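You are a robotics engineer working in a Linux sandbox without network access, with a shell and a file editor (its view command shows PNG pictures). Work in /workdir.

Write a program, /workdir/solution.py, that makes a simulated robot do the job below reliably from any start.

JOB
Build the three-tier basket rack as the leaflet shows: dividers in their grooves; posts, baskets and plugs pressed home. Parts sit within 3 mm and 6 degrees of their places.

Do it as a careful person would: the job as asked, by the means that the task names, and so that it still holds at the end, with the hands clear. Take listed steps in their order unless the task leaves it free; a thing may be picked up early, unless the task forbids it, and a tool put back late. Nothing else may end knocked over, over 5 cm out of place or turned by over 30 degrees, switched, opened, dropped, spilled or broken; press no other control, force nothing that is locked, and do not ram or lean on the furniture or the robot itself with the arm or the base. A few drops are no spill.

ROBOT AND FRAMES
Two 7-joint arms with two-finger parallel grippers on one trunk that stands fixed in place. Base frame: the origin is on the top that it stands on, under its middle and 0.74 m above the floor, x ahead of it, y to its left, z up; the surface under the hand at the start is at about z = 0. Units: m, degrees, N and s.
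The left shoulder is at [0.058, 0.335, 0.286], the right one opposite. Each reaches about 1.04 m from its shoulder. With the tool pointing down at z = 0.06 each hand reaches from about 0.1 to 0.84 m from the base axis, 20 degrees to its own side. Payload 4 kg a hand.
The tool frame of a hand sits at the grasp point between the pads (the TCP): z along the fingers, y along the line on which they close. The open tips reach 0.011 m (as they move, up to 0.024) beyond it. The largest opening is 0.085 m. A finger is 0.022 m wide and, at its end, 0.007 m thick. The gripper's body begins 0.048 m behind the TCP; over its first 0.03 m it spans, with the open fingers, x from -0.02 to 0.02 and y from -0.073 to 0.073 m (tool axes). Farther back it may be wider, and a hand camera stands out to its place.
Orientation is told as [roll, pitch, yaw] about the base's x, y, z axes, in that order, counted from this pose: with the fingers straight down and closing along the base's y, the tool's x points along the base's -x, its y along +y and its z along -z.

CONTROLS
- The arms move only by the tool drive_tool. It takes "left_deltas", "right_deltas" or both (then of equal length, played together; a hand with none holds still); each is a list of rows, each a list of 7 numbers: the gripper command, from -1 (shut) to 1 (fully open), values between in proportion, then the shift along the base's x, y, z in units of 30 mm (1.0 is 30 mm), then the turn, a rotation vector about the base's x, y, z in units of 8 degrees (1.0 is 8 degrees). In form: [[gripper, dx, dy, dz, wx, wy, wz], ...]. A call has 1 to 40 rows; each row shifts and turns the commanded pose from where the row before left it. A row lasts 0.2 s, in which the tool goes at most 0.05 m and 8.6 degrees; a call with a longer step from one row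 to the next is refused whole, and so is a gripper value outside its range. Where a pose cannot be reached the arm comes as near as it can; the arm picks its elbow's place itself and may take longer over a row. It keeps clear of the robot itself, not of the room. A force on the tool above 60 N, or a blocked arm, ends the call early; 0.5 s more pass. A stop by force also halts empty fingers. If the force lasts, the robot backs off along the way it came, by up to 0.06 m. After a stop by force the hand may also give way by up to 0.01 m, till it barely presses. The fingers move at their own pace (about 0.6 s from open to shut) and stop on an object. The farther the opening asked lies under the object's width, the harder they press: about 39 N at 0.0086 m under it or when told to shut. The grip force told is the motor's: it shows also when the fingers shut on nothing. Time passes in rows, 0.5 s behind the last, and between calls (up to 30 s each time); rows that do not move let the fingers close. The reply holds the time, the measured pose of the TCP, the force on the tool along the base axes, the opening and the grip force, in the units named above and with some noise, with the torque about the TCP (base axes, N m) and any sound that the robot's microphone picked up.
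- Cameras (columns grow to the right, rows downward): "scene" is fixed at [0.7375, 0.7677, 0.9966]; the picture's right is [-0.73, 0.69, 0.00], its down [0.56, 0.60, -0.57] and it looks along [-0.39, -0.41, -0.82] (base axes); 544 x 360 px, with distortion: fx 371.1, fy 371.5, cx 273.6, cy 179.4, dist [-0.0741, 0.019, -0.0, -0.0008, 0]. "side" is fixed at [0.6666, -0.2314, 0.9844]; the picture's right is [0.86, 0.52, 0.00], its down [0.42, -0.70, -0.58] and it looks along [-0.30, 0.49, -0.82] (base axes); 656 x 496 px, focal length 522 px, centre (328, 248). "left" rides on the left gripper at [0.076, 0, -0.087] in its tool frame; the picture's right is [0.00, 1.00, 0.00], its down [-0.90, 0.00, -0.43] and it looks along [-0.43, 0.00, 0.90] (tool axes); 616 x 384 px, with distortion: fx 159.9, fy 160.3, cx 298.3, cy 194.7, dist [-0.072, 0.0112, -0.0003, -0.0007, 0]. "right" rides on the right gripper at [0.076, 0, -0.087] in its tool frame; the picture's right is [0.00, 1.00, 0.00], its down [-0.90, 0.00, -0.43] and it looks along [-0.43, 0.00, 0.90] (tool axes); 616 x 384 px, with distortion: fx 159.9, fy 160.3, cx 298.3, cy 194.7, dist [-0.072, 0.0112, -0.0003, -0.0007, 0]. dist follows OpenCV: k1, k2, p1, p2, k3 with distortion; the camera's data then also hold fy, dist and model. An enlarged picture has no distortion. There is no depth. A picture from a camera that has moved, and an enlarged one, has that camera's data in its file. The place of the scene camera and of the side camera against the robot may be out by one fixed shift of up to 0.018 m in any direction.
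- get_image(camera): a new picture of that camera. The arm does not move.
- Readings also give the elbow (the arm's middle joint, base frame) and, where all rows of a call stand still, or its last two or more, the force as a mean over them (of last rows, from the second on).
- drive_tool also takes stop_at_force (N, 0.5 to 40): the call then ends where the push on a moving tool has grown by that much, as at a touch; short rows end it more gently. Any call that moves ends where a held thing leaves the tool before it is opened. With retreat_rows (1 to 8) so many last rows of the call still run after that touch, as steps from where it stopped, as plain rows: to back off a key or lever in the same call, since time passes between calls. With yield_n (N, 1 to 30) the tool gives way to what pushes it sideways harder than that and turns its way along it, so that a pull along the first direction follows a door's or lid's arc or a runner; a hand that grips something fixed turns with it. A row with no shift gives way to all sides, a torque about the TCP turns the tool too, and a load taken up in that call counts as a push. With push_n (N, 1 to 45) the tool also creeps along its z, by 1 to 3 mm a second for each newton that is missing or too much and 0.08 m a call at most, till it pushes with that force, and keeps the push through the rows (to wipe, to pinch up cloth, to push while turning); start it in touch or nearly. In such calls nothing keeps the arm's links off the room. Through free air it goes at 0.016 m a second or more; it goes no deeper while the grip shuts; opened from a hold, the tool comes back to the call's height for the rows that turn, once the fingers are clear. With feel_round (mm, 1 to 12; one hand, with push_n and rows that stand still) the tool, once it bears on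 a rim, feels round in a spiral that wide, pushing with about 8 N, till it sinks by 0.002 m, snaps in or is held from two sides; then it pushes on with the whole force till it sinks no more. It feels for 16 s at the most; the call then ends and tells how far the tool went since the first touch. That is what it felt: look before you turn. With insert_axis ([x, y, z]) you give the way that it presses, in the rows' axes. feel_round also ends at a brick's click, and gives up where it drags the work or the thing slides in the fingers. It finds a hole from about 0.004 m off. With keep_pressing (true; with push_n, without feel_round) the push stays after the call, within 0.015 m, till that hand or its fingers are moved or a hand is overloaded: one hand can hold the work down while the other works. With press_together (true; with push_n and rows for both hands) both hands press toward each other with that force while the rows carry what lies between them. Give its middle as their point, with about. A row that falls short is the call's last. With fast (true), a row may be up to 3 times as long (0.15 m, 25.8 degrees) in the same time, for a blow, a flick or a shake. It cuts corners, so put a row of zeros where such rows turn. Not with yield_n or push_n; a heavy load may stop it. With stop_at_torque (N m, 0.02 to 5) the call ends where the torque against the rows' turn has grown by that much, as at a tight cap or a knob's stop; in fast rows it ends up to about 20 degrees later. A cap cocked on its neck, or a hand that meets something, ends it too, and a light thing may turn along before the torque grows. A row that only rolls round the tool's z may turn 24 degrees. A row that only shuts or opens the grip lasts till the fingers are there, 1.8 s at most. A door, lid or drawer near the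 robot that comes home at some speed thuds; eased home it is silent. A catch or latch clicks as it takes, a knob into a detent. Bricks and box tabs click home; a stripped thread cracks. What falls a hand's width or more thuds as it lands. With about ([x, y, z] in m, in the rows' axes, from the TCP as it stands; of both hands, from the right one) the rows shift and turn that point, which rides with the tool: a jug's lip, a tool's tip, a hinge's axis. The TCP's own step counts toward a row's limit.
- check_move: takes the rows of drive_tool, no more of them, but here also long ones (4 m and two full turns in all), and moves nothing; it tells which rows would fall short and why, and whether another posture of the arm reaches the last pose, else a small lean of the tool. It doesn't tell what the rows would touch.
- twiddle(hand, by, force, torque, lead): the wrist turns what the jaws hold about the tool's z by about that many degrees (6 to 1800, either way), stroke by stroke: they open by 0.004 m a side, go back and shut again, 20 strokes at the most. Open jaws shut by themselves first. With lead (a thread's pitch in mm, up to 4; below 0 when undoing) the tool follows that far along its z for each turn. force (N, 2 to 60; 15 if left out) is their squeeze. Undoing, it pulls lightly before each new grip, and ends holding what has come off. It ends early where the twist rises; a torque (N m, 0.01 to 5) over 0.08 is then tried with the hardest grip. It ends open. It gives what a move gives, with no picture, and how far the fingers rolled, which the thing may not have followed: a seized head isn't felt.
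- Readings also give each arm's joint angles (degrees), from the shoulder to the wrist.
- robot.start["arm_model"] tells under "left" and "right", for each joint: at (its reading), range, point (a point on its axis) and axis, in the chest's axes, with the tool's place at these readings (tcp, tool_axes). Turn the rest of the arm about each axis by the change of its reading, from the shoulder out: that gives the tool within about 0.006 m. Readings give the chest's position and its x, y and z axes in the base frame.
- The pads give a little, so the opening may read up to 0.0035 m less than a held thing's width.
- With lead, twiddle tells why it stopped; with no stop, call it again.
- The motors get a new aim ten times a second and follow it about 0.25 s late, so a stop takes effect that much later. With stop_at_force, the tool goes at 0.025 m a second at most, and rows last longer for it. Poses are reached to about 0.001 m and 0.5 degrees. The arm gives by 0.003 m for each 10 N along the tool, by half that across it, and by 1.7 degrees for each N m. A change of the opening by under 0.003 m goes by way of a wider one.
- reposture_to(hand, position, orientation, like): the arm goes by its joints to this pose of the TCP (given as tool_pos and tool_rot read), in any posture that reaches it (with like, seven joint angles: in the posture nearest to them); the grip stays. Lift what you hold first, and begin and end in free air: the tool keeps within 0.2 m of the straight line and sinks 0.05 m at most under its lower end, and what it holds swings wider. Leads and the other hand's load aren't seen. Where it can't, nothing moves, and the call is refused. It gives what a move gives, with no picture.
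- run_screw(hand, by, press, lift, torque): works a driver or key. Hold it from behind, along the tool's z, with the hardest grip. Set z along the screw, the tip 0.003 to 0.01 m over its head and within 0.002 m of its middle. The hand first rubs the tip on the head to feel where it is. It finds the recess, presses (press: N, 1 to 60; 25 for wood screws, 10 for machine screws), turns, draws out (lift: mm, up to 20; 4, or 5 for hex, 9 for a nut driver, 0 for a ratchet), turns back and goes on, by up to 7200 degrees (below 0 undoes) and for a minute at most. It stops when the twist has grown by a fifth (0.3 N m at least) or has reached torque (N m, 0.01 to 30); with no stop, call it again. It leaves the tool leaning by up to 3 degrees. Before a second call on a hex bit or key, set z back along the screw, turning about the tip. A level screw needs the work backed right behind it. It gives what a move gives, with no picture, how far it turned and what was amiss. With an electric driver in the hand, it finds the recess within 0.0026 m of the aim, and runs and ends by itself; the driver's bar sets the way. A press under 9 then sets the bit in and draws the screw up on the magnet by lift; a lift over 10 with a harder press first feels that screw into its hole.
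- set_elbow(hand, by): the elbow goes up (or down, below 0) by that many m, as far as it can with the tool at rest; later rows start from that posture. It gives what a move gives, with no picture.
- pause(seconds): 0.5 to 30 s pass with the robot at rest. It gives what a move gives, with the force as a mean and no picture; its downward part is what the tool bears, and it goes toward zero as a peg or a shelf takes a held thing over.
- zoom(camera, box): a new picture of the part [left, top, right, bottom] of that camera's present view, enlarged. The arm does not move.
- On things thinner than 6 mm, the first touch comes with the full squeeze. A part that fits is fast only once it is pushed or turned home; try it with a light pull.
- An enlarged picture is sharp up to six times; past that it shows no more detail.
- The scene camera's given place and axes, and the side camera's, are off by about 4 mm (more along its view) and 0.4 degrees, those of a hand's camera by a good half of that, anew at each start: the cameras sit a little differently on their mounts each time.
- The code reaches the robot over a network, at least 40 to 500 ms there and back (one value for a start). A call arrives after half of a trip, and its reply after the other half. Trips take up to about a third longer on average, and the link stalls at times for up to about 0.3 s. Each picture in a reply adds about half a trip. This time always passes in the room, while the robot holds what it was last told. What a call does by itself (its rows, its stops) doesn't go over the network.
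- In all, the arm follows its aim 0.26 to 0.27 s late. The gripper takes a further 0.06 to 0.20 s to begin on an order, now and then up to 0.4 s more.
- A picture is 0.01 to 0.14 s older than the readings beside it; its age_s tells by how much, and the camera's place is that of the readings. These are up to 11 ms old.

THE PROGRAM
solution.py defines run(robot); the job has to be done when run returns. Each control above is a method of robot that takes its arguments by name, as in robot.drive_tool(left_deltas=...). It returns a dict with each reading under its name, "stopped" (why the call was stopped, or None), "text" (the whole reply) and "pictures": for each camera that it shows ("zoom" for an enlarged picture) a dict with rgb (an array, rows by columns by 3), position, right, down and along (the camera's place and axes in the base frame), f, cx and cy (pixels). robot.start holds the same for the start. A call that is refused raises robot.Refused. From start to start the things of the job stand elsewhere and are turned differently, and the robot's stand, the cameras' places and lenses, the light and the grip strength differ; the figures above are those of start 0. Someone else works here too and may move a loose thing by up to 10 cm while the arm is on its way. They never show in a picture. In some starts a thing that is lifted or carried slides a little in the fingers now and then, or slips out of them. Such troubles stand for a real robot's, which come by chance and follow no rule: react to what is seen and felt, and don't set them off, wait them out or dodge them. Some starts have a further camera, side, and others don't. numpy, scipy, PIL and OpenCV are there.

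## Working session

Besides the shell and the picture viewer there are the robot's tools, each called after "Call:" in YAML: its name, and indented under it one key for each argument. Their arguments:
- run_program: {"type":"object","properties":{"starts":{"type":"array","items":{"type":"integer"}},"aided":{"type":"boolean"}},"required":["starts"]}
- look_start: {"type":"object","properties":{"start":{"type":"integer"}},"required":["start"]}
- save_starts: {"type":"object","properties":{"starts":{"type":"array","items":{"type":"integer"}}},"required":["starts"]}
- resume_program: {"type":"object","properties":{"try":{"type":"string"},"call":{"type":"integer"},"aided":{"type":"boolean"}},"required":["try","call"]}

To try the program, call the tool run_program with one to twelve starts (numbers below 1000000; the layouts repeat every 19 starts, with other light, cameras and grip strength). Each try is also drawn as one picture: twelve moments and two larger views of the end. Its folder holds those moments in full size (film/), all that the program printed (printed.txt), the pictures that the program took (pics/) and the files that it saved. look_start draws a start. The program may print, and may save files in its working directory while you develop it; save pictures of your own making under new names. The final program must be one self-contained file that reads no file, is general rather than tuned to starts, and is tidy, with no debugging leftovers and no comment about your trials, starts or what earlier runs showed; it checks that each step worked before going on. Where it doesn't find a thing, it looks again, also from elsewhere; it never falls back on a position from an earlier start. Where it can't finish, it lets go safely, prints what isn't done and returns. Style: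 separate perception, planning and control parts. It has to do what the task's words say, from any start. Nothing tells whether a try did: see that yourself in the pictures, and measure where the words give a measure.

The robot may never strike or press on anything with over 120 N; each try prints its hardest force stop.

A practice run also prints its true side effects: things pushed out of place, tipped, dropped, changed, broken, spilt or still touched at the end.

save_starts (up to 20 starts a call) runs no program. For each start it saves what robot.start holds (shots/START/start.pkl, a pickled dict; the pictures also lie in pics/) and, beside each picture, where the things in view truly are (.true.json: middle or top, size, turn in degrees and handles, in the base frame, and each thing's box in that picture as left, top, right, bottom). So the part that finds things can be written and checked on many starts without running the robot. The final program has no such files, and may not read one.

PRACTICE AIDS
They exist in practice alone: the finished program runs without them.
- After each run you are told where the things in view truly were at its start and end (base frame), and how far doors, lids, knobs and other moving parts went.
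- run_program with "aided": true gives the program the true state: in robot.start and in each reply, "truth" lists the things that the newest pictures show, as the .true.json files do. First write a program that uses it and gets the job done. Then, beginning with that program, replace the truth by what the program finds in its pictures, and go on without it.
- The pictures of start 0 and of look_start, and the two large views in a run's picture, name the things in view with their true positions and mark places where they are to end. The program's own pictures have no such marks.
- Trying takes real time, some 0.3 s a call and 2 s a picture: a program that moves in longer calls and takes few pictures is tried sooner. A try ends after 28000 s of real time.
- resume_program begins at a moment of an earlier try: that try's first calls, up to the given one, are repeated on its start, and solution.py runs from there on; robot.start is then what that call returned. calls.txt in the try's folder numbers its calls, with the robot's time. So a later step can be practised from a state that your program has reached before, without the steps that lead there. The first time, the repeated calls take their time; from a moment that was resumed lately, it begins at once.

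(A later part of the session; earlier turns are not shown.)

```bash
cd /workdir && f() { grep -v "repos err" runs/016_start$1/log.txt | awk -v a=$2 -v b=$3 '/^#[0-9]+/{n=substr($1,2)+0} n>=a && n<=b' | cut -c1-210; }; f 16 315 345; echo; f 16 379 400
```

```text
#315 zoom left measure_posts
      TRUE short post [0.154, 0.411, 0.113] yaw 30.0 tilt 0
  @sight_basket blue 99 [219.6 301.   71.9] [ 0.   0.  89.6] d=[ 1.  -0.7  0. ] [-0.  0. -0.] (0.1s)
  @best post 0.71 [284.4 190.5 164.9] [-0.   0.1 89.6] d=[-0.   0.4 -0. ] [-0.   0.1 -0. ] foot=[-0.3 -0.2 -0. ] (0.2s)
  @best post 0.56 [152.9 191.8 164.9] [ 0.   0.1 89.6] d=[ 0.3 -0.1 -0. ] [0.  0.1 0. ] foot=[ 0.1  0.1 -0. ] (0.2s)
  @best post 0.80 [286.3 412.7 164.8] [-0.1  0.8 89.6] d=[2.1 0.1 0. ] [-0.1  0.7 -0. ] foot=[0.1 0.8 0. ] (0.2s)
  @best post 0.66 [154.  412.2 164.8] [-0.1  0.3 89.6] d=[0.6 0.4 0. ] [-0.1  0.2 -0. ] foot=[-0.2  0.2  0. ] (0.2s)
  @measure_posts [  0.7   0.2 105. ] [0.  0.  0.1] (1.1s)
  @choose_grasp ===== pink basket [ 0.1644 -0.0795  0.06  ] left hold 0.00 passing=False cost 1.40 (0.6s)
#316 t=1100.7 l drive g=0.05 d=[0. 0. 0.]  -> [0.162, 0.3213, 0.3054] [0.0, 7.9, 160.2] F[-0.3, -0.7, -0.4] T[-0.01, 0.02, 0.03] w=0.044 
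#319 zoom left confirm
  @sight_basket pink 89 [163.8 -80.2  60.4] [ 0.   0.4 88.5] d=[-0.8  0.5  0.4] [0.  0.4 0.1] (0.1s)
  @rim_agrees True (0.0s)
  @confirm True [163.8 -80.2  60. ] [ 0.   0.  88.5] (0.2s)
#321 t=1110.7 l drive g=0.05 d=[  0.4  -0.3 -64.8] stop=6 -> [0.2303, -0.0819, 0.0502] [0.0, 0.0, 88.6] F[0.2, -0.3, -0.2] T[-0.04, 0.01, 0.0] w=0.044 
#322 t=1111.8 l drive g=-1.00 d=[0. 0. 0.]  -> [0.2303, -0.0819, 0.0506] [0.3, 0.0, 88.6] F[0.5, -0.2, 2.2] T[0.0, 0.15, 0.0] w=0.0243 
#323 t=1115.8 l drive g=-1.00 d=[ 0.  0. 65.] stop=12 -> [0.23, -0.0822, 0.115] [-0.1, 0.0, 88.6] F[-0.4, -0.6, -1.2] T[-0.02, -0.04, -0.02] w=0.0243 
  @DROP pink basket at [0.256  0.0814 0.2497]
#326 t=1121.2 l drive g=0.06 d=[ 8.  47.8  1.1]  -> [0.3297, 0.1279, 0.2419] [-0.3, -0.1, 88.9] F[0.0, -0.3, 0.4] T[-0.01, 0.0, -0.02] w=0.0444 
#327 t=1122.4 l drive g=-1.00 d=[0. 0. 0.]  -> [0.3296, 0.1273, 0.2412] [-0.3, -0.1, 88.9] F[-0.3, 0.2, -0.9] T[-0.02, 0.0, 0.02] w=0.0001 
PRINT pink basket on the blue basket: the pink basket slipped from the fingers
#329 zoom left _shots
      TRUE grey divider [0.233, 0.281, 0.072] yaw 90.0 tilt 24
      TRUE pink basket [0.276, 0.063, 0.051] yaw -91.0 tilt 8
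      TRUE short post [0.285, 0.195, 0.113] yaw 100.0 tilt 5
      TRUE short post [0.338, 0.19, 0.02] yaw 156.0 tilt 90
  @sight_basket pink 84 [277.1  61.1  77.4] [ 3.6 -7.7 88.2] d=[ 0.9 -4.5 17.4] [ 3.6 -7.7  1.5] (0.2s)
  @sight_basket pink 84 [277.   61.1  77.3] [ 3.5 -7.7 88.3] d=[ 0.4 -3.4 17.3] [ 3.5 -7.7  1.4] (0.2s)
  @sight_basket pink 84 [277.   61.1  77.3] [ 3.5 -7.7 88.3] d=[ 2.7 -2.1 29.3] [ 3.5 -7.7  0.5] (0.2s)
  @sight_basket pink 85 [277.1  61.1  77.4] [ 3.6 -7.7 88.2] d=[ 2.7 -0.6 29.4] [ 3.6 -7.7  0.3] (0.2s)
  @rim_agrees True (0.0s)
  @rim_agrees True (0.0s)
  @rim_agrees True (0.0s)
  @rim_agrees True (0.0s)
  @find pink basket [277.1  61.1  77.4] [ 3.6 -7.7 88.2] (1.2s)
#331 zoom left measure_posts
  @sight_basket blue 96 [218.6 301.9  71.9] [ 0.   0.  89.6] d=[0.9 1.  0. ] [-0.   0.   0.1] (0.1s)
  @best post 0.18 [284.7 192.3 164.9] [ 0.3  0.3 89.6] d=[ 0.8 -0.8 -0. ] [0.3 0.2 0. ] foot=[ 0.4  0.3 -0. ] (0.4s)
  @best post 0.00 [151.9 192.4 165. ] [ 0.   0.  89.6] d=[-0.  0.  0.] [0. 0. 0.] foot=[0. 0. 0.] (0.0s)
  @best post 0.80 [285.6 413.2 164.8] [ 0.1  0.6 89.6] d=[ 1.7 -0.3  0. ] [0.1 0.6 0. ] foot=[0.2 0.6 0. ] (0.5s)
  @best post 0.68 [153.  412.7 164.8] [-0.1  0.2 89.6] d=[0.3 0.4 0. ] [-0.1  0.1 -0. ] foot=[-0.2  0.1  0. ] (0.4s)
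  @measure_posts [  0.5   0.  105. ] [0.  0.  0.1] (1.6s)
  @choose_grasp ===== pink basket [0.2771 0.0611 0.0774] left hold 0.00 passing=False cost 2.13 (2.8s)
#332 t=1138.2 l drive g=0.05 d=[0. 0. 0.]  -> [0.1731, 0.2624, 0.3053] [0.0, 7.9, -139.9] F[-0.6, -0.1, -0.5] T[0.01, 0.01, 0.0] w=0.0448 
#335 t=1149.8 l drive g=0.05 d=[ -3.9  -0.2 -65.1] stop=6 -> [0.2116, 0.0636, 0.0721] [3.5, -7.6, 88.2] F[0.6, 0.4, -0.6] T[-0.02, 0.01, 0.0] w=0.0448 
#336 t=1151.6 l drive g=-1.00 d=[0. 0. 0.]  -> [0.2114, 0.0636, 0.072] [3.5, -7.5, 88.2] F[0.2, -0.1, 0.7] T[-0.08, -0.01, 0.02] w=0.0245 
#337 t=1155.6 l drive g=-1.00 d=[ 4.  -0.1 64.9] stop=12 -> [0.2144, 0.0635, 0.1364] [3.6, -7.6, 88.2] F[0.1, 0.4, -1.2] T[-0.02, 0.02, -0.03] w=0.0245 
#340 zoom left measure_load
      TRUE pink basket [0.22, 0.305, 0.215] yaw 90.0 tilt 1
  @sight_basket pink 82 [219.7 305.  238.7] [  0.8   0.5 -90.4] d=[-2.4  0.8 -2.7] [ 0.8  0.5 -0.2] (0.1s)
  @bring seat [218.6 302.5 176.9] [ -0.   -0.  -90.3] (0.8s)
#342 t=1168.6 l drive g=-1.00 d=[  0.   0. -25.] stop=4 -> [0.2841, 0.2997, 0.1747] [-0.7, -0.6, -90.1] F[-0.1, -0.3, -1.5] T[0.0, 0.02, 0.05] w=0.0245 STOP:stopped in row 5 (left hand): the force on the tool c
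#343 zoom left measure_load
      TRUE pink basket [0.219, 0.301, 0.158] yaw 90.0 tilt 2
  @sight_basket pink 75 [218.6 303.  182.3] [  0.8  -2.3 -90.6] d=[-0.9 -0.3  0.1] [ 0.7 -2.2 -0.3] (0.1s)
  @entered basket False touch [ 0.4 -0.4  5.4] then [0.  0.5 5.5]
#344 t=1170.0 l drive g=-1.00 d=[ 0.   0.  11.5] stop=8 -> [0.2839, 0.2999, 0.1854] [-0.7, -0.6, -90.2] F[0.2, -0.4, -0.4] T[0.02, -0.02, 0.04] w=0.0245 

#379 zoom left measure_posts
      TRUE short post [0.285, 0.192, 0.113] yaw 100.0 tilt 2
  @sight_basket blue 99 [218.1 301.1  71.9] [ 0.   0.  89.5] d=[-0.8  0.5  0. ] [-0.   0.  -0.1] (0.2s)
  @best post 0.54 [284.9 192.3 164.9] [ 0.6  0.6 89.5] d=[ 1.7 -1.7 -0. ] [0.6 0.6 0. ] foot=[ 0.7  0.7 -0. ] (0.3s)
  @best post 0.50 [152.5 192.  164.9] [ 0.4  0.2 89.5] d=[ 0.2 -1.3 -0. ] [0.4 0.1 0. ] foot=[ 0.6  0.  -0. ] (0.4s)
  @best post 0.73 [286.4 409.3 164.8] [ 0.5 -0.4 89.5] d=[-1.3 -1.2 -0. ] [ 0.5 -0.4 -0. ] foot=[ 0.4 -0.5 -0. ] (0.4s)
  @best post 0.72 [154.1 410.9 164.7] [ 0.4 -0.2 89.5] d=[-0.9 -0.9 -0. ] [ 0.4 -0.3 -0. ] foot=[ 0.3 -0.4 -0. ] (0.4s)
  @measure_posts [ -0.   -1.3 105. ] [0.  0.  0.2] (1.9s)
  @choose_grasp ===== pink basket [ 0.1638 -0.0802  0.06  ] left hold 0.00 passing=False cost 1.22 (0.9s)
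#381 zoom left confirm
  @sight_basket pink 93 [163.6 -80.7  60.3] [  0.    0.  -91.2] d=[ 0.5 -0.2  0.3] [0.  0.  0.3] (0.2s)
  @rim_agrees True (0.0s)
  @confirm True [163.6 -80.7  60. ] [  0.    0.  -91.2] (0.2s)
#383 t=1219.7 l drive g=0.05 d=[ -0.4  -0.1 -65.1] stop=6 -> [0.2298, -0.0821, 0.0503] [-0.2, -0.1, -91.5] F[-0.1, 0.3, -0.9] T[-0.04, 0.01, -0.01] w=0.0442 
#384 t=1220.9 l drive g=-1.00 d=[0. 0. 0.]  -> [0.2299, -0.0822, 0.0505] [-0.4, -0.1, -91.4] F[-0.2, -0.9, 0.3] T[0.0, 0.12, 0.05] w=0.0243 
#385 t=1224.9 l drive g=-1.00 d=[ 0.  0. 65.] stop=12 -> [0.2296, -0.0824, 0.115] [-0.1, -0.1, -91.5] F[-0.7, 0.0, -0.5] T[-0.04, -0.03, -0.01] w=0.0243 
#389 zoom left measure_load
      TRUE pink basket [0.22, 0.3, 0.217] yaw 90.0 tilt 1
  @sight_basket pink 79 [220.2 300.9 240.8] [  1.   -0.1 -90.3] d=[-0.   0.8 -1.2] [ 1.   0.2 -0.2] (0.2s)
  @bring seat [219.5 301.1 176.9] [ -0.   -0.  -90.4] (0.9s)
#391 t=1235.1 l drive g=-1.00 d=[  0.   0. -25.] stop=4 -> [0.2849, 0.3009, 0.1725] [-1.2, -0.5, -90.3] F[-0.4, 0.0, 0.2] T[-0.03, -0.01, -0.07] w=0.0243 STOP:stopped in row 5 (left hand): the force on the tool
#392 zoom left measure_load
  @sight_basket pink 74 [219.6 302.  182.1] [  0.3  -2.5 -90.6] d=[-0.6 -0.3 -0. ] [ 0.5 -2.2 -0. ] (0.2s)
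  @entered basket False touch [0.4 0.3 5.3] then [0.1 0.9 5.3]
#393 t=1236.7 l drive g=-1.00 d=[ 0.   0.  11.7] stop=8 -> [0.2848, 0.3012, 0.1847] [-1.1, -0.1, -90.2] F[0.9, -0.5, -1.0] T[0.01, -0.02, -0.02] w=0.0243 
#394 t=1238.2 l drive g=-1.00 d=[ 0.  0. 48.]  -> [0.2845, 0.3006, 0.2322] [-1.2, -0.1, -90.2] F[0.2, 0.9, -0.9] T[0.01, -0.04, 0.0] w=0.0243 
PRINT pink basket on the blue basket: the pink basket did not go in
#399 t=1248.1 l drive g=-1.00 d=[  0.   0. -25.] stop=4 -> [0.2294, -0.0824, 0.0505] [-1.5, 2.1, -90.9] F[0.3, 0.5, 1.4] T[0.02, -0.07, 0.01] w=0.0243 STOP:stopped in row 6 (left hand): the force on the tool ch
#400 t=1249.3 l drive g=0.05 d=[0. 0. 0.]  -> [0.2294, -0.0824, 0.0505] [-1.5, 2.1, -90.9] F[-0.3, 0.4, -0.1] T[0.01, 0.02, -0.02] w=0.0444 
```

```bash
cd /workdir && f() { grep -v "repos err" runs/016_start$1/log.txt | awk -v a=$2 -v b=$3 '/^#[0-9]+/{n=substr($1,2)+0} n>=a && n<=b' | cut -c1-210; }; f 18 441 465; echo; f 18 479 500; for s in 4 5 6 7 8 9 10 12 13 16 17 18; do grep "_calibrate .*array" runs/016_start$s/log.txt | cut -c1-200; done
```

```text
#441 zoom right measure_posts
      TRUE grey divider [0.219, 0.258, 0.052] yaw 90.0 tilt 0
      TRUE grey divider [0.218, 0.339, 0.052] yaw 90.0 tilt 0
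      TRUE short post [0.151, 0.189, 0.113] yaw 154.0 tilt 0
  @sight_basket blue 97 [216.5 298.6  72.8] [-0.1  0.  89.8] d=[1.3 0.3 0. ] [0.  0.  0.1] (0.2s)
  @best post 0.60 [281.7 188.4 166. ] [-0.2  0.  89.8] d=[-0.1  0.3 -0. ] [-0.1 -0.   0. ] foot=[-0.2 -0.1 -0. ] (0.4s)
  @best post 0.00 [150.  188.9 165.7] [-0.1  0.  89.8] d=[ 0. -0.  0.] [0. 0. 0.] foot=[0. 0. 0.] (0.0s)
  @best post 0.78 [282.8 407.8 165.8] [-0.  -0.2 89.8] d=[-0.7 -0.2 -0. ] [ 0.1 -0.2 -0. ] foot=[ 0.  -0.3 -0. ] (0.3s)
  @best post 0.71 [151.5 407.9 165.5] [ 0.2 -0.3 89.8] d=[-1.  -0.8 -0. ] [ 0.3 -0.3 -0. ] foot=[ 0.4 -0.4 -0. ] (0.4s)
  @measure_posts [ -0.5  -0.2 105. ] [ 0.   0.  -0.1] (1.8s)
  @choose_grasp ===== pink basket [0.201 0.02  0.06 ] right hold 0.00 passing=False cost 1.17 (0.6s)
#442 t=1260.3 r drive g=0.05 d=[0. 0. 0.]  -> [0.2057, 0.2365, 0.3057] [-0.1, 8.2, -100.2] F[-1.3, -0.6, -0.1] T[-0.02, -0.01, 0.0] w=0.0447 
#444 zoom right confirm
  @sight_basket pink 101 [200.   21.4  60.4] [ 0.1  0.  71.7] d=[1.  1.4 0.4] [0.1 0.  0. ] (0.1s)
  @rim_agrees True (0.0s)
  @confirm True [200.   21.4  60. ] [ 0.   0.  71.7] (0.2s)
#446 t=1268.8 r drive g=0.05 d=[ -0.1   0.1 -64.7] stop=6 -> [0.2624, 0.0007, 0.0506] [0.0, 0.1, -108.5] F[-0.1, -0.1, -0.2] T[0.02, 0.0, 0.01] w=0.0441 
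#447 t=1270.5 r drive g=-1.00 d=[0. 0. 0.]  -> [0.262, 0.0007, 0.0509] [-0.3, 0.1, -108.4] F[0.0, 1.0, 0.4] T[-0.1, -0.02, 0.01] w=0.0242 
#448 t=1274.6 r drive g=-1.00 d=[ 0.  0. 65.] stop=12 -> [0.2644, 0.0011, 0.1157] [0.1, 0.1, -108.5] F[0.2, -0.3, -0.6] T[-0.02, -0.03, 0.02] w=0.0242 
#452 zoom right measure_load
      TRUE pink basket [0.218, 0.298, 0.217] yaw -90.0 tilt 1
  @sight_basket pink 79 [217.  298.1 241. ] [  0.7  -0.5 -89.9] d=[-0.1  0.5 -1.3] [ 0.6 -0.3  0.3] (0.1s)
  @bring seat [216.5 298.3 177.8] [  0.1  -0.  -90.3] (0.8s)
#454 t=1285.3 r drive g=-1.00 d=[  0.   0. -25.] stop=4 -> [0.2817, 0.297, 0.1774] [-0.5, 0.3, -90.5] F[-0.2, 0.8, -1.1] T[-0.02, -0.04, 0.02] w=0.0242 STOP:stopped in row 5 (right hand): the force on the tool 
#455 zoom right measure_load
      TRUE pink basket [0.217, 0.297, 0.161] yaw -90.0 tilt 2
  @sight_basket pink 75 [216.1 298.1 185.5] [  1.3  -1.4 -90.5] d=[-0.3 -0.2 -0.3] [ 1.1 -1.4 -0.3] (0.2s)
  @entered basket False touch [-0.2 -0.5  8. ] then [-0.3 -0.2  7.8]
#456 t=1286.9 r drive g=-1.00 d=[0.  0.  9.2] stop=8 -> [0.2824, 0.2983, 0.1873] [-0.5, 0.3, -90.5] F[0.2, 0.9, -0.4] T[0.02, -0.06, 0.03] w=0.0242 
#457 t=1288.5 r drive g=-1.00 d=[ 0.  0. 48.]  -> [0.2824, 0.2977, 0.2346] [-0.6, 0.2, -90.5] F[0.1, 0.2, -1.6] T[0.04, -0.04, 0.01] w=0.0242 
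PRINT pink basket on the blue basket: the pink basket did not go in
#464 t=1300.9 r drive g=-1.00 d=[  0.   0. -25.] stop=4 -> [0.2611, 0.0006, 0.0509] [-1.8, 1.8, -108.0] F[1.0, 0.4, -0.3] T[0.01, -0.05, 0.01] w=0.0242 STOP:stopped in row 7 (right hand): the force on the tool 
#465 t=1302.0 r drive g=0.05 d=[0. 0. 0.]  -> [0.2612, 0.0006, 0.0509] [-1.8, 1.7, -108.0] F[-0.5, 0.4, 0.2] T[0.0, -0.02, 0.01] w=0.0443 

#479 zoom right measure_posts
  @sight_basket blue 89 [216.4 298.7  72.8] [-0.1  0.  89.8] d=[0.1 0.1 0. ] [-0.  0. -0.] (0.1s)
  @best post 0.59 [281.5 188.1 166. ] [-0.2 -0.  89.8] d=[-0.4  0.3  0. ] [-0.1 -0.1  0. ] foot=[-0.2 -0.2  0. ] (0.2s)
  @best post 0.41 [150.2 188.6 165.7] [ 0.  -0.1 89.8] d=[-0.4 -0.4  0. ] [ 0.1 -0.1 -0. ] foot=[ 0.1 -0.2  0. ] (0.2s)
  @best post 0.76 [282.8 406.3 165.8] [ 0.  -0.8 89.8] d=[-2.2 -0.2 -0. ] [ 0.2 -0.8 -0. ] foot=[-0.1 -0.8 -0. ] (0.2s)
  @best post 0.71 [151.  407.9 165.5] [ 0.  -0.3 89.8] d=[-1.1 -0.4 -0. ] [ 0.1 -0.4 -0. ] foot=[ 0.2 -0.4 -0. ] (0.2s)
  @measure_posts [ -1.   -0.2 105. ] [ 0.   0.  -0.1] (1.2s)
  @choose_grasp ===== pink basket [0.2031 0.021  0.06  ] right hold 0.00 passing=False cost 1.15 (0.5s)
#480 t=1334.2 r drive g=0.05 d=[0. 0. 0.]  -> [0.2051, 0.2379, 0.3061] [0.1, 8.1, -100.0] F[0.3, 0.8, 0.2] T[-0.03, -0.01, 0.02] w=0.0446 
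#483 t=1342.3 r drive g=0.05 d=[ -0.1   0.  -65.3] stop=6 -> [0.2659, -0.0003, 0.0498] [0.1, 0.1, -108.3] F[-0.3, 2.2, -0.6] T[-0.01, -0.01, -0.01] w=0.0446 
#484 t=1343.5 r drive g=-1.00 d=[0. 0. 0.]  -> [0.2658, -0.0001, 0.0501] [-0.3, 0.1, -108.2] F[0.7, 0.6, 0.6] T[-0.12, 0.08, 0.01] w=0.0244 
#485 t=1347.6 r drive g=-1.00 d=[ 0.  0. 65.] stop=12 -> [0.2665, 0.0004, 0.1146] [0.1, 0.2, -108.3] F[0.7, -0.1, -1.2] T[-0.03, -0.04, -0.02] w=0.0244 
#489 zoom right measure_load
  @sight_basket pink 79 [217.1 298.6 241.8] [  0.5  -0.2 -90.4] d=[-0.8  0.7 -0.8] [ 0.6 -0.3 -0. ] (0.1s)
  @bring seat [216.4 297.7 177.8] [  0.1  -0.  -90.3] (0.5s)
#491 t=1358.3 r drive g=-1.00 d=[  0.   0. -25.] stop=4 -> [0.2815, 0.2962, 0.1734] [-0.4, 0.0, -90.5] F[0.4, 0.8, 0.4] T[-0.05, -0.01, -0.03] w=0.0244 STOP:stopped in row 6 (right hand): the force on the tool 
#492 zoom right measure_load
      TRUE pink basket [0.217, 0.297, 0.158] yaw -90.0 tilt 2
      TRUE short post [0.151, 0.408, 0.113] yaw 77.0 tilt 1
  @sight_basket pink 74 [215.7 298.1 182.3] [  1.6  -1.8 -90.5] d=[-0.2 -0.6 -0.7] [ 1.5 -1.5 -0. ] (0.1s)
  @entered basket False touch [-0.   0.1  5.2] then [-0.7  0.3  4.5]
#493 t=1360.1 r drive g=-1.00 d=[ 0.   0.  12.5] stop=8 -> [0.2821, 0.2968, 0.1855] [-0.5, 0.4, -90.5] F[-0.2, 0.0, -1.1] T[-0.01, -0.03, 0.02] w=0.0244 
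#494 t=1361.7 r drive g=-1.00 d=[ 0.  0. 48.]  -> [0.2824, 0.2965, 0.2337] [-0.5, 0.4, -90.5] F[0.9, -0.4, -0.6] T[0.01, -0.04, -0.01] w=0.0244 
PRINT pink basket on the blue basket: the pink basket did not go in
#499 t=1372.2 r drive g=-1.00 d=[  0.   0. -25.] stop=4 -> [0.2646, -0.001, 0.0497] [-1.9, 1.7, -108.2] F[0.2, -0.9, 1.9] T[0.01, -0.02, 0.04] w=0.0244 STOP:stopped in row 6 (right hand): the force on the tool 
#500 t=1373.2 r drive g=0.05 d=[0. 0. 0.]  -> [0.2646, -0.001, 0.0496] [-1.9, 1.7, -108.2] F[0.1, -0.5, 0.5] T[0.0, 0.01, 0.02] w=0.0444 
  @_calibrate [217.4 300.1  72.4] [ 0.   0.  89.7] [array([ 1.68,  1.82,  5.13,  0.01, -0.09,  0.06]), array([ 1.79,  0.48, -1.4 , -0.16, -0.17,  0.16])] (4.2s)
  @_calibrate [217.6 300.   72.4] [-0. -0. 90.] [array([-0.6 ,  3.74,  2.25, -0.02, -0.04, -0.14]), array([ 3.72, -1.06,  1.72,  0.13,  0.28,  0.25])] (4.4s)
  @_calibrate [218.3 299.3  72.5] [-0.  -0.  89.9] [array([ 1.15,  1.47, -1.72,  0.18, -0.07, -0.  ]), array([-1.51,  1.96,  2.16, -0.21,  0.12, -0.09])] (4.3s)
  @_calibrate [218.8 299.9  72. ] [-0. -0. 90.] [array([ 0.66,  0.79, -0.8 ,  0.03, -0.06, -0.21]), array([-1.84,  1.35,  1.99,  0.21,  0.1 ,  0.18])] (4.5s)
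  @_calibrate [217.7 299.   72.6] [-0.  0. 90.] [array([ 1.28,  1.2 ,  0.39, -0.01,  0.06, -0.07]), array([-2.29, -0.8 ,  4.99,  0.05,  0.14, -0.19])] (4.0s)
  @_calibrate [217.5 299.8  72.7] [-0.  -0.  89.9] [array([-0.08, -0.42,  1.64,  0.26,  0.02,  0.2 ]), array([ 2.42,  0.02,  0.74, -0.16, -0.02, -0.09])] (4.6s)
  @_calibrate [217.5 300.7  72.3] [ 0.  -0.  89.9] [array([-0.7 ,  1.78,  2.04,  0.06, -0.26,  0.06]), array([ 3.94,  2.81,  0.59,  0.22, -0.07,  0.09])] (4.8s)
  @_calibrate [269.  300.1  71.7] [-0.  -0.  89.6] [array([ 4.54,  1.7 , -0.9 ,  0.34, -0.32,  0.13]), array([0.01, 0.05, 2.35, 0.07, 0.07, 0.19])] (4.5s)
  @_calibrate [217.5 300.1  72.3] [ 0.   0.  89.6] [array([-0.35,  0.2 ,  4.35,  0.18, -0.06,  0.28]), array([ 2.82,  2.03,  1.23,  0.05, -0.32,  0.1 ])] (4.9s)
  @_calibrate [218.3 300.3  71.9] [ 0.   0.  89.6] [array([-1.02,  2.71,  4.88,  0.14, -0.12, -0.03]), array([ 1.94,  1.6 ,  2.67, -0.07, -0.01,  0.43])] (3.9s)
  @_calibrate [217.9 299.2  72.2] [ 0.  -0.  89.9] [array([ 1.82,  2.75,  2.55, -0.  ,  0.29, -0.01]), array([ 4.2 , -1.72, -0.83,  0.32, -0.06,  0.12])] (3.9s)
  @_calibrate [217.4 299.5  72.6] [-0.   0.  89.8] [array([ 0.73, -0.75,  4.03,  0.37,  0.01,  0.14]), array([-0.84,  2.07,  3.66, -0.06, -0.16,  0.09])] (4.7s)
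```

```bash
cd /workdir && f() { cat runs/016_start$1/log.txt | awk -v a=$2 -v b=$3 '/^#[0-9]+/{n=substr($1,2)+0} n>=a && n<=b' | cut -c1-170; }; f 16 341 372 | grep -v zoom; echo; f 12 223 290 | grep -E "@|TRUE|stop=4" | grep -v "route\|rim_a"
```

```text
#341 t=1166.9 l repos err=[-0.1  0.2 -0.4] dq=0.2 -> [0.2836, 0.3003, 0.1858] [-0.9, -0.5, -90.1] F[-0.5, -1.1, -0.4] T[-0.03, -0.06, 0.0] w=0.0245 
#342 t=1168.6 l drive g=-1.00 d=[  0.   0. -25.] stop=4 -> [0.2841, 0.2997, 0.1747] [-0.7, -0.6, -90.1] F[-0.1, -0.3, -1.5] T[0.0, 0.02, 0.05] w=0.0245 STOP:stopped in ro
      TRUE pink basket [0.219, 0.301, 0.158] yaw 90.0 tilt 2
  @sight_basket pink 75 [218.6 303.  182.3] [  0.8  -2.3 -90.6] d=[-0.9 -0.3  0.1] [ 0.7 -2.2 -0.3] (0.1s)
  @entered basket False touch [ 0.4 -0.4  5.4] then [0.  0.5 5.5]
#344 t=1170.0 l drive g=-1.00 d=[ 0.   0.  11.5] stop=8 -> [0.2839, 0.2999, 0.1854] [-0.7, -0.6, -90.2] F[0.2, -0.4, -0.4] T[0.02, -0.02, 0.04] w=0.0245 
#345 t=1171.0 l repos err=[ 0.3 -0.1  0.1] dq=1.5 -> [0.2868, 0.2998, 0.1853] [-1.3, 1.9, -89.8] F[-0.2, -0.2, -0.7] T[0.02, -0.04, -0.01] w=0.0245 
#346 t=1172.3 l drive g=-1.00 d=[  0.   0. -25.] stop=4 -> [0.2864, 0.2996, 0.1786] [-1.4, 1.7, -89.8] F[-0.3, -0.7, 0.7] T[-0.06, 0.0, 0.08] w=0.0245 STOP:stopped in row
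      TRUE pink basket [0.221, 0.301, 0.163] yaw 90.0 tilt 0
      TRUE short post [0.285, 0.194, 0.113] yaw 100.0 tilt 3
  @sight_basket pink 73 [221.2 302.1 187. ] [  0.5  -0.1 -90.3] d=[ 0.1  0.2 -0.1] [ 0.4 -0.1  0. ] (0.1s)
  @entered basket False touch [ 2.4 -0.3 10.3] then [ 2.7 -0.4 10.2]
#348 t=1173.6 l drive g=-1.00 d=[0.  0.  6.8] stop=8 -> [0.287, 0.2996, 0.1859] [-1.3, 1.8, -89.8] F[-0.1, 0.6, 0.3] T[-0.01, -0.03, 0.0] w=0.0245 
#349 t=1174.4 l repos err=[0.6 0.3 0.2] dq=0.5 -> [0.2818, 0.3003, 0.1851] [-1.6, 1.6, -89.8] F[0.0, -0.1, -1.0] T[0.0, -0.06, -0.01] w=0.0245 
#350 t=1175.7 l drive g=-1.00 d=[  0.   0. -25.] stop=4 -> [0.2816, 0.2997, 0.1789] [-1.6, 1.7, -89.8] F[-0.2, 0.4, 0.1] T[0.03, -0.05, 0.0] w=0.0245 STOP:stopped in row 
      TRUE pink basket [0.216, 0.302, 0.163] yaw 90.0 tilt 0
  @sight_basket pink 75 [216.3 302.4 187.3] [  0.3  -0.1 -90.2] d=[-0.2 -0.2 -0.3] [0.  0.  0.1] (0.1s)
  @entered basket False touch [-2.1 -0.3 10.7] then [-2.3 -0.1 10.4]
#352 t=1177.0 l drive g=-1.00 d=[0.  0.  6.6] stop=8 -> [0.2814, 0.2999, 0.1855] [-1.6, 1.6, -89.8] F[-1.8, -0.3, -0.9] T[-0.02, -0.05, 0.0] w=0.0245 
#353 t=1177.8 l repos err=[ 0.1 -0.1 -0.2] dq=0.3 -> [0.2852, 0.3018, 0.185] [-1.6, 1.6, -89.8] F[1.0, 1.0, -0.4] T[-0.01, -0.01, 0.0] w=0.0245 
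#354 t=1179.2 l drive g=-1.00 d=[  0.   0. -25.] stop=4 -> [0.2849, 0.3015, 0.1787] [-1.6, 1.7, -89.8] F[-1.0, -1.0, 0.5] T[0.06, -0.06, 0.04] w=0.0245 STOP:stopped in ro
      TRUE pink basket [0.219, 0.303, 0.163] yaw 90.0 tilt 0
  @sight_basket pink 75 [219.5 303.8 187. ] [  0.3   0.1 -90.2] d=[ 0.3 -0.1 -0.1] [-0.   0.2  0. ] (0.1s)
  @entered basket False touch [ 1.   1.7 10.2] then [ 0.9  1.4 10.2]
#356 t=1180.4 l drive g=-1.00 d=[0.  0.  6.8] stop=8 -> [0.2851, 0.3013, 0.1853] [-1.6, 1.6, -89.8] F[0.1, 0.2, -1.1] T[-0.01, -0.05, 0.01] w=0.0245 
#357 t=1181.2 l repos err=[0.  0.3 0.4] dq=0.5 -> [0.2827, 0.2981, 0.1857] [-1.6, 1.6, -89.8] F[-0.5, -0.2, -0.7] T[0.0, -0.05, -0.03] w=0.0245 
#358 t=1182.6 l drive g=-1.00 d=[  0.   0. -25.] stop=4 -> [0.2825, 0.298, 0.1786] [-1.6, 1.6, -89.8] F[-1.6, -1.0, 0.4] T[-0.01, -0.04, -0.01] w=0.0245 STOP:stopped in r
      TRUE pink basket [0.217, 0.3, 0.163] yaw 90.0 tilt 0
  @sight_basket pink 74 [217.1 300.3 187. ] [  0.3   0.  -90.3] d=[ 0.1 -0.   0.1] [ 0.1 -0.  -0. ] (0.1s)
  @entered basket False touch [-1.5 -2.1 10.1] then [-1.5 -2.2 10.2]
#360 t=1183.8 l drive g=-1.00 d=[0.  0.  6.8] stop=8 -> [0.2831, 0.2978, 0.1854] [-1.6, 1.6, -89.8] F[0.7, 0.5, -1.7] T[0.0, -0.05, 0.02] w=0.0245 
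#361 t=1184.7 l repos err=[ 0.7  0.3 -0.1] dq=0.8 -> [0.2834, 0.3026, 0.1849] [-2.0, 1.4, -89.9] F[-0.2, -1.4, -0.4] T[0.0, -0.05, 0.0] w=0.0245 
#362 t=1185.5 l repos err=[ 0.6  0.2 -0.2] dq=0.5 -> [0.2833, 0.3025, 0.1848] [-2.0, 1.4, -89.9] F[0.2, 0.5, 0.1] T[-0.01, -0.04, 0.01] w=0.0245 
#363 t=1186.8 l drive g=-1.00 d=[  0.   0. -25.] stop=4 -> [0.2827, 0.3021, 0.1787] [-2.0, 1.4, -89.9] F[-0.4, 0.1, 0.6] T[0.07, -0.03, 0.0] w=0.0245 STOP:stopped in row 
      TRUE pink basket [0.217, 0.304, 0.164] yaw 90.0 tilt 0
  @sight_basket pink 74 [217.7 304.6 187.6] [  0.2  -0.1 -90.2] d=[-0.1  0.3  0. ] [0.2 0.1 0.1] (0.2s)
  @entered basket False touch [-1.2  2.1 10.7] then [-0.9  2.2 10.7]
#365 t=1188.1 l drive g=-1.00 d=[0.  0.  6.3] stop=8 -> [0.2831, 0.3023, 0.1853] [-2.0, 1.4, -89.9] F[-1.0, 0.4, -1.0] T[-0.06, -0.06, 0.0] w=0.0245 
#366 t=1188.9 l repos err=[0.2 0.4 0. ] dq=0.6 -> [0.285, 0.2981, 0.1848] [-2.1, 1.4, -90.0] F[-0.7, -0.2, 0.0] T[-0.01, -0.04, 0.03] w=0.0245 
#367 t=1190.5 l drive g=-1.00 d=[  0.   0. -25.] stop=4 -> [0.2849, 0.2978, 0.1739] [-2.0, 1.2, -89.9] F[-0.9, 1.3, 1.8] T[-0.07, -0.05, -0.05] w=0.0245 STOP:stopped in r
      TRUE short post [0.285, 0.41, 0.113] yaw 90.0 tilt 1
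  @sight_basket pink 71 [219.7 301.4 182.8] [ -0.2  -2.5 -90.4] d=[-1.  -0.2  0. ] [-0.4 -2.2 -0.2] (0.2s)
  @entered basket False touch [ 1.3 -2.1  5.9] then [ 1.1 -1.1  6. ]
#369 t=1192.0 l drive g=-1.00 d=[ 0.  0. 11.] stop=8 -> [0.2851, 0.2974, 0.1848] [-2.0, 1.4, -89.9] F[-0.5, -0.6, -0.4] T[0.0, -0.03, -0.01] w=0.0245 
#370 t=1193.7 l drive g=-1.00 d=[ 0.  0. 48.]  -> [0.285, 0.2974, 0.2333] [-2.0, 1.4, -89.9] F[0.9, 0.5, -0.3] T[0.01, -0.03, -0.03] w=0.0245 
PRINT pink basket on the blue basket: the pink basket did not go in
#371 t=1196.4 l repos err=[ 0.4 -0.  -0.2] dq=3.2 -> [0.3282, 0.1191, 0.2431] [-2.1, 2.2, -90.3] F[-0.2, -0.6, -1.5] T[-0.01, -0.08, -0.02] w=0.0245 
#372 t=1198.6 l repos err=[-0.4 -0.1 -0.2] dq=0.3 -> [0.2286, -0.0847, 0.226] [-1.6, 3.6, -90.8] F[0.4, -1.1, -1.1] T[0.0, -0.06, 0.01] w=0.0245 

      TRUE short post [0.203, 0.191, 0.113] yaw 88.0 tilt 0
  @sight_basket blue 85 [269.8 301.1  71.8] [-0.   0.1 89.5] d=[ 1.4  0.5 -0. ] [-0.  0. -0.] (0.1s)
  @best post 0.65 [334.8 189.8 165.1] [ 0.  -0.2 89.5] d=[-0.9  0.   0. ] [ 0.1 -0.3 -0. ] foot=[-0.2 -0.5  0. ] (0.3s)
  @best post 0.49 [203.4 191.3 165. ] [ 0.1 -0.1 89.5] d=[-0.5 -0.6  0. ] [ 0.2 -0.2 -0. ] foot=[ 0.2 -0.2  0. ] (0.2s)
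  @best post 0.76 [336.6 410.3 164.7] [-0.  -0.  89.5] d=[-0.5  0.1 -0. ] [-0.  -0.1  0. ] foot=[-0.  -0.2 -0. ] (0.2s)
  @best post 0.69 [204.  411.7 164.6] [-0.2  0.1 89.5] d=[-0.2  0.6  0. ] [-0.2 -0.   0. ] foot=[-0.3 -0.1  0. ] (0.2s)
  @measure_posts [ -0.5   0.  105. ] [0.  0.  0.1] (1.5s)
  @choose_grasp ===== pink basket [0.2081 0.0093 0.06  ] left hold 0.00 passing=False cost 1.19 (2.4s)
  @sight_basket pink 93 [206.7  10.5  59.9] [  0.1   0.2 101.3] d=[ 1.5  1.1 -0.1] [ 0.1  0.2 -0.1] (0.1s)
  @confirm True [206.7  10.5  60. ] [  0.    0.  101.3] (0.2s)
      TRUE pink basket [0.271, 0.299, 0.217] yaw -90.0 tilt 1
  @sight_basket pink 72 [271.3 301.  241.1] [  1.2  -0.2 -90.4] d=[-0.8  1.7 -0.4] [ 1.1 -0.2 -0.2] (0.1s)
  @bring seat [269.7 300.8 176.8] [  0.   -0.1 -90.4] (0.6s)
#238 t=713.1 l drive g=-1.00 d=[  0.   0. -25.] stop=4 -> [0.3335, 0.2997, 0.1783] [1.0, -0.1, 89.7] F[-0.7, 0.0, 0.3] T[-0.03, -0.06, 0.02] w=0.0242 STOP:stopped in row 
      TRUE pink basket [0.268, 0.298, 0.163] yaw -90.0 tilt 0
  @sight_basket pink 65 [269.2 300.3 186.8] [  0.3  -0.2 -90.4] d=[-0.1 -0.2 -0.6] [ 0.1 -0.1  0.1] (0.1s)
  @entered basket False touch [-0.3 -0.5 10.6] then [-0.5 -0.4 10. ]
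#245 t=726.2 l drive g=-1.00 d=[  0.   0. -25.] stop=4 -> [0.2702, 0.0212, 0.0513] [1.3, -0.2, 101.3] F[-0.1, -1.5, 1.6] T[0.18, 0.05, 0.04] w=0.0242 STOP:stopped in row 
      TRUE pink basket [0.206, 0.007, 0.036] yaw -79.0 tilt 0
  @sight_basket blue 70 [270.1 301.   71.8] [-0.   0.1 89.6] d=[-0.2 -0.3  0. ] [ 0. -0.  0.] (0.2s)
  @best post 0.74 [335.  191.7 165.1] [-0.   0.4 89.6] d=[1.1 0.2 0. ] [0.  0.3 0. ] foot=[-0.3  0.5  0. ] (0.4s)
  @best post 0.49 [203.4 192.5 165. ] [ 0.1  0.4 89.6] d=[ 0.8 -0.2 -0. ] [0.1 0.3 0. ] foot=[ 0.1  0.4 -0. ] (0.4s)
  @best post 0.65 [336.5 412.  164.7] [-0.1  0.6 89.6] d=[1.4 0.4 0. ] [-0.1  0.5 -0. ] foot=[-0.3  0.5  0. ] (0.4s)
  @best post 0.54 [204.8 410.9 164.6] [-0.1 -0.1 89.6] d=[-0.7  0.1 -0. ] [-0.  -0.2  0. ] foot=[-0.1 -0.3 -0. ] (0.4s)
  @measure_posts [  0.6   0.1 105. ] [0.  0.  0.2] (2.0s)
  @choose_grasp ===== pink basket [0.2067 0.0105 0.06  ] left hold 0.00 passing=False cost 1.00 (1.4s)
  @sight_basket pink 98 [207.8   8.7  60.3] [ -0.   -0.2 -78.9] d=[2.  0.7 0.3] [-0.  -0.2 -0.2] (0.2s)
  @confirm True [207.8   8.7  60. ] [  0.    0.  -78.9] (0.3s)
      TRUE pink basket [0.271, 0.301, 0.217] yaw -90.0 tilt 1
  @sight_basket pink 77 [271.6 302.5 241. ] [  0.9  -0.5 -90.6] d=[-0.9  1.7 -1.3] [ 0.9 -0.5 -0.3] (0.2s)
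  @bring seat [269.9 301.8 176.8] [  0.   -0.1 -90.3] (0.9s)
#263 t=766.8 l drive g=-1.00 d=[  0.   0. -25.] stop=4 -> [0.3344, 0.2999, 0.1763] [1.1, -0.1, 90.0] F[-0.6, 0.0, 0.5] T[-0.15, 0.1, -0.03] w=0.0244 STOP:stopped in row 4
      TRUE pink basket [0.269, 0.299, 0.162] yaw -90.0 tilt 0
  @sight_basket pink 63 [270.1 301.  186.3] [  0.3  -0.4 -90.2] d=[ 0.4 -0.1  0.4] [ 0.5 -0.   0. ] (0.1s)
  @entered basket False touch [ 0.3 -0.4  9.1] then [ 0.2 -0.8  9.5]
#270 t=780.0 l drive g=-1.00 d=[  0.   0. -25.] stop=4 -> [0.2709, 0.0205, 0.0499] [1.2, -0.4, 101.5] F[0.1, -0.2, 0.5] T[-0.02, -0.04, 0.07] w=0.0244 STOP:stopped in row
  @sight_basket blue 69 [270.1 300.8  71.9] [-0.   0.1 89.5] d=[-0.2  0.   0. ] [ 0. -0. -0.] (0.1s)
  @best post 0.74 [334.9 190.9 165.1] [-0.1  0.2 89.5] d=[ 0.5  0.2 -0. ] [-0.   0.1 -0. ] foot=[-0.2  0.3 -0. ] (0.3s)
  @best post 0.48 [203.3 192.2 165. ] [ 0.   0.3 89.5] d=[ 0.7 -0.2 -0. ] [0.1 0.2 0. ] foot=[ 0.   0.3 -0. ] (0.3s)
  @best post 0.64 [336.2 411.  164.7] [-0.3  0.3 89.5] d=[0.6 0.8 0. ] [-0.3  0.2 -0. ] foot=[-0.3  0.2  0. ] (0.3s)
  @best post 0.51 [203.9 411.1 164.7] [-0.4 -0.  89.5] d=[-0.4  1.1  0. ] [-0.4 -0.1  0. ] foot=[-0.4 -0.1  0. ] (0.2s)
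  @measure_posts [  0.4   0.5 105. ] [0.  0.  0.2] (1.6s)
  @choose_grasp ===== pink basket [0.2078 0.0087 0.06  ] left hold 0.00 passing=False cost 1.00 (1.0s)
  @sight_basket pink 96 [208.4   8.3  59.8] [ -0.1  -0.2 -78.8] d=[ 0.6  0.5 -0.2] [-0.1 -0.2  0.2] (0.2s)
  @confirm True [208.4   8.3  60. ] [  0.    0.  -78.8] (0.2s)
  @sight_basket pink 82 [270.9 301.5 240.8] [  1.2  -0.2 -90.4] d=[-0.4  1.8 -0.6] [ 1.2 -0.2 -0.1] (0.2s)
  @bring seat [269.5 301.3 176.9] [  0.   -0.1 -90.3] (0.8s)
#287 t=819.4 l drive g=-1.00 d=[  0.   0. -25.] stop=4 -> [0.3338, 0.3017, 0.1681] [1.0, -0.2, 89.6] F[-0.1, -0.7, -1.4] T[-0.02, -0.16, -0.02] w=0.0245 STOP:stopped in r
      TRUE pink basket [0.269, 0.301, 0.153] yaw -90.0 tilt 0
  @sight_basket pink 70 [269.6 302.1 176.8] [  0.5  -0.1 -90.4] d=[ 0.  -0.2 -0.6] [ 0.3 -0.1  0.1] (0.1s)
  @entered basket True touch [0.2 0.8 0.6] then [ 0.1  0.8 -0. ]
```

```bash
cd /workdir && grep -n "slipped" runs/016_start*/log.txt runs/015*/log.txt | awk -F: '{print $1": "$2}' > tmp/sl.txt; for s in 4 5 6 7 8 9 10 12 13 16 17 18; do awk -v s=$s '/@DROP/{d=1} /slipped/{ if(!d) print s, prev, $0; d=0} /^#[0-9]+/{prev=$1" "$2" "$4" "$5" "$6" "$7" "$8" "$9" "$10}' runs/016_start$s/log.txt | cut -c1-200; done; grep -n "measure_posts \[" runs/016_start5/log.txt; grep -E "^#(17[2-9]|18[0-9]|19[0-2]) " runs/016_start5/log.txt | cut -c1-150; grep "@bring" runs/016_start5/log.txt | sed -n 7p
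```

```text
6 #420 t=1839.0 repos err=[-0.2 0.3 -0.5] dq=1.7 -> [0.1534, PRINT post on the pink basket: the post slipped from the fingers
8 #314 t=927.5 repos err=[ 0.5 -0.1 -0.6] dq=0.7 -> PRINT divider on the pink basket: the divider slipped from the fingers
13 #500 t=2352.0 repos err=[ 95.3 -86.6 -23.9] dq=17.4 -> PRINT post on the pink basket: the post slipped from the fingers
18 #475 t=1325.6 repos err=[ 0. -0.8 0.2] dq=1.0 -> PRINT pink basket on the blue basket: the pink basket slipped from the fingers
314:  @measure_posts [  0.3   0.5 105. ] [0. 0. 0.] (1.8s)
1139:  @measure_posts [  0.   -0.6 105. ] [0. 0. 0.] (1.7s)
#172 zoom left measure_posts
#173 t=542.9 l drive g=0.05 d=[0. 0. 0.]  -> [0.1597, 0.3194, 0.3061] [0.0, 7.9, 160.2] F[0.2, -0.4, -0.2] T[0.01, -0.01, -0.02] w=0.0447 
#174 t=545.5 l repos err=[ 0.3 -0.4 -0.3] dq=1.2 -> [0.2988, 0.2048, 0.2637] [-0.5, 3.7, 125.3] F[-0.6, -0.1, -0.2] T[0.0, 0.0, 0.03] w=0.0447 
#175 t=548.2 l repos err=[-0.4 -0.3 -0.5] dq=0.2 -> [0.2849, -0.005, 0.1145] [0.0, 0.0, 90.1] F[-0.1, 1.4, 0.8] T[-0.01, 0.0, -0.04] w=0.0447 
#176 zoom left confirm
#177 t=550.4 l repos err=[ 0.3 -0.2 -0.5] dq=0.2 -> [0.2843, -0.0055, 0.1145] [0.0, 0.0, 90.1] F[-0.9, 0.6, -0.4] T[-0.02, 0.0, -0.04] w=0.0447 
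#178 t=554.9 l drive g=0.05 d=[ -0.3   0.2 -64.5] stop=6 -> [0.2839, -0.0051, 0.0508] [0.0, 0.0, 90.1] F[0.2, 0.3, -0.1] T[-0.02, -0.03, 0.01] w=0.044
#179 t=556.3 l drive g=-1.00 d=[0. 0. 0.]  -> [0.2838, -0.005, 0.0509] [0.2, 0.0, 90.1] F[-0.4, 0.5, 0.2] T[-0.02, 0.16, -0.01] w=0.0242 
#180 t=560.7 l drive g=-1.00 d=[ 0.  0. 65.] stop=12 -> [0.2836, -0.0049, 0.1148] [-0.1, 0.0, 90.1] F[0.3, 0.1, -0.9] T[0.01, -0.05, 0.0] w=0.0242 
#181 t=563.5 l repos err=[ 0.5 -0.1  0.5] dq=0.9 -> [0.284, -0.0055, 0.2251] [-0.1, 0.1, 90.1] F[0.9, -0.1, -0.1] T[-0.01, -0.05, -0.02] w=0.0242 
#182 t=567.1 l repos err=[ 0.2 -0.  -0.3] dq=1.6 -> [0.2832, 0.2996, 0.2331] [-0.1, 0.0, 90.1] F[0.7, 0.6, -0.8] T[0.01, -0.05, -0.02] w=0.0242 
#183 zoom left measure_load
#184 t=569.8 l repos err=[-0.  -0.3 -0.4] dq=0.3 -> [0.2827, 0.299, 0.184] [1.0, 0.0, 90.1] F[0.0, -0.6, -1.1] T[0.01, -0.05, -0.02] w=0.0242 
#185 t=572.0 l drive g=-1.00 d=[  0.   0. -25.] stop=4 -> [0.282, 0.3002, 0.168] [1.1, 0.0, 90.0] F[-0.2, -0.5, -1.5] T[-0.04, 0.0, -0.01] w=0.0242 ST
#186 zoom left measure_load
#187 t=574.4 l drive g=0.05 d=[0. 0. 0.]  -> [0.2821, 0.3002, 0.1682] [1.1, 0.0, 90.1] F[0.8, 1.3, -0.1] T[0.01, 0.03, 0.0] w=0.0443 
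#188 t=576.8 l drive g=0.05 d=[ 0.  0. 65.]  -> [0.2825, 0.2994, 0.2345] [1.1, 0.0, 90.1] F[-0.7, -0.5, 0.6] T[-0.01, 0.01, -0.01] w=0.0443 
#189 t=579.1 l repos err=[0.1 0.3 0. ] dq=0.8 -> [0.2236, 0.3386, 0.3095] [-0.2, -1.9, 80.3] F[0.2, -0.2, -0.3] T[0.03, -0.01, -0.03] w=0.0443 
#190 zoom left inspect
#191 t=582.1 l drive g=-1.00 d=[0. 0. 0.]  -> [0.2239, 0.3385, 0.3093] [-0.1, -1.9, 80.2] F[-0.6, 0.6, -0.8] T[0.02, 0.01, 0.01] w=0.0002 
#192 t=587.9 l repos err=[0.  0.3 0.1] dq=0.7 -> [0.2147, 0.2974, 0.1949] [0.2, -23.9, 150.1] F[0.0, 0.0, -0.2] T[-0.01, 0.02, 0.01] w=0.0002 
  @bring seat [215.9 299.7 181.5] [   0.1    0.1 -180. ] (0.8s)
```

```bash
cd /workdir && ls runs/016_start4 | grep -v "^c0" ; sed -n '1,6p' runs/016_start4/calls.txt | cut -c1-300; grep -h "arm was stopped" runs/016_*/log.txt | cut -c1-220; cat tmp/t5.py
```

```text
calls.txt
film
film.png
log.txt
mounts.pk
pics
printed.txt
solution.py
1 8.2 s reposture_to
2 15.7 s reposture_to
3 15.8 s zoom
4 18.5 s reposture_to
5 18.6 s zoom
6 21.3 s reposture_to
PRINT plug on the yellow basket: the left arm was stopped: stopped (left hand): the arm was blocked (forearm on something outside); the commanded pose is now the measured one
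PRINT plug on the yellow basket: the left arm was stopped: stopped (left hand): the force on the tool passed its limit at 60 N (the readings are from after the stop); the commanded pose is now the measured one
PRINT plug on the yellow basket: the left arm was stopped: stopped (left hand): the arm was blocked; the commanded pose is now the measured one
PRINT plug on the yellow basket: the left arm was stopped: stopped (left hand): the arm was blocked (forearm on something outside); the commanded pose is now the measured one
PRINT Stopped: the left arm was stopped: stopped (left hand): the arm was blocked; the commanded pose is now the measured one.
PRINT plug on the yellow basket: the left arm was stopped: stopped (left hand): the arm was blocked; the commanded pose is now the measured one
PRINT plug on the yellow basket: the left arm was stopped: stopped (left hand): the arm was blocked (forearm on something outside); the commanded pose is now the measured one
PRINT plug on the yellow basket: the left arm was stopped: stopped (left hand): the arm was blocked (forearm on something outside); the commanded pose is now the measured one
PRINT post on the pink basket: the left arm was stopped: stopped (left hand): the arm was blocked (forearm on something outside); the commanded pose is now the measured one
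PRINT post on the pink basket: the left arm was stopped: stopped (left hand): the arm was blocked; the commanded pose is now the measured one
PRINT post on the pink basket: the left arm was stopped: stopped (left hand): the arm was blocked (forearm on something outside); the commanded pose is now the measured one
PRINT post on the pink basket: the left arm was stopped: stopped (left hand): the arm was blocked; the commanded pose is now the measured one
PRINT post on the pink basket: the left arm was stopped: stopped (left hand): the arm was blocked; the commanded pose is now the measured one
PRINT plug on the yellow basket: the left arm was stopped: stopped (left hand): the arm was blocked (forearm on something outside); the commanded pose is now the measured one
PRINT plug on the yellow basket: the left arm was stopped: stopped (left hand): the arm was blocked (forearm on something outside); the commanded pose is now the measured one
PRINT plug on the yellow basket: the left arm was stopped: stopped (left hand): the arm was blocked (forearm on something outside); the commanded pose is now the measured one
PRINT divider on the pink basket: the left arm was stopped: stopped (left hand): the held thing left the tool; the commanded pose is now the measured one
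exec(open('/workdir/dev/off.py').read())
import re
ims=[]
for d in sorted(glob.glob('/workdir/runs/016_*')):
    L=open(d+'/log.txt').read().split('\n'); n=0; last=None; lastp=None; seen=set(); M=pickle.load(open(d+'/mounts.pk','rb')); tr=None
    for l in L:
        m=re.match(r'#(\d+)',l)
        if m: n=int(m[1])
        if 'zoom' in l and '_examine' in l: last=n
        m=re.match(r'  @find (post|plug|divider) \[(.*?)\] \[(.*?)\]',l)
        if m: lastp=(m[1],pose_of(np.array(m[2].split(),float)/1000,turned('xyz',np.array(m[3].split(),float))),last)
        if l.startswith('PRINT') and lastp and re.search('cannot be taken|shut at|met something|cannot meet|come free',l):
            k,P,c=lastp; key=(k,tuple((middle_of(k,P)/0.04).round()))
            if key in seen or lastp[0] not in l: continue
            seen.add(key); v=load(f'{d}/c{c-0:04d}',M)
            im=show(v,k,P,s=2,n=70); lab=f"{d.split('start')[1]}#{c} "+re.search('cannot be taken|shut at \d+|met something|cannot meet|come free',l)[0]
            print(lab,k,(middle_of(k,P)*1000).round(),round(lean_of(P)))
            ims.append(cropto(v,im,corners_of(k,P,0.025),size=(256,256),label=lab))
sheet(ims,5)
```

```bash
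cd /workdir && for s in 4 5 6 7 8 9 10 13 17; do awk '/@entered basket/{print p2; print p1; print $0} /heard/{p2=p1; p1=$0} /stop=4/{p2="";p1=$1" "$2}' runs/016_start$s/log.txt | cut -c1-120 | grep -c heard; done; grep -h -A3 "push_n\|push=14" runs/016_start4/log.txt | grep heard | sort | uniq -c | sort -rn | head; grep -h "heard" runs/016_start*/log.txt | sed 's/[0-9.]\+/N/g' | sort | uniq -c | sort -rn | head -20
```

```text
1
2
2
2
2
2
2
2
2
     11       >> heard: snap
    130       >> heard: snap
     44       >> heard: thud
      1       >> heard: thud, thud, thud
      1       >> heard: thud, thud
```

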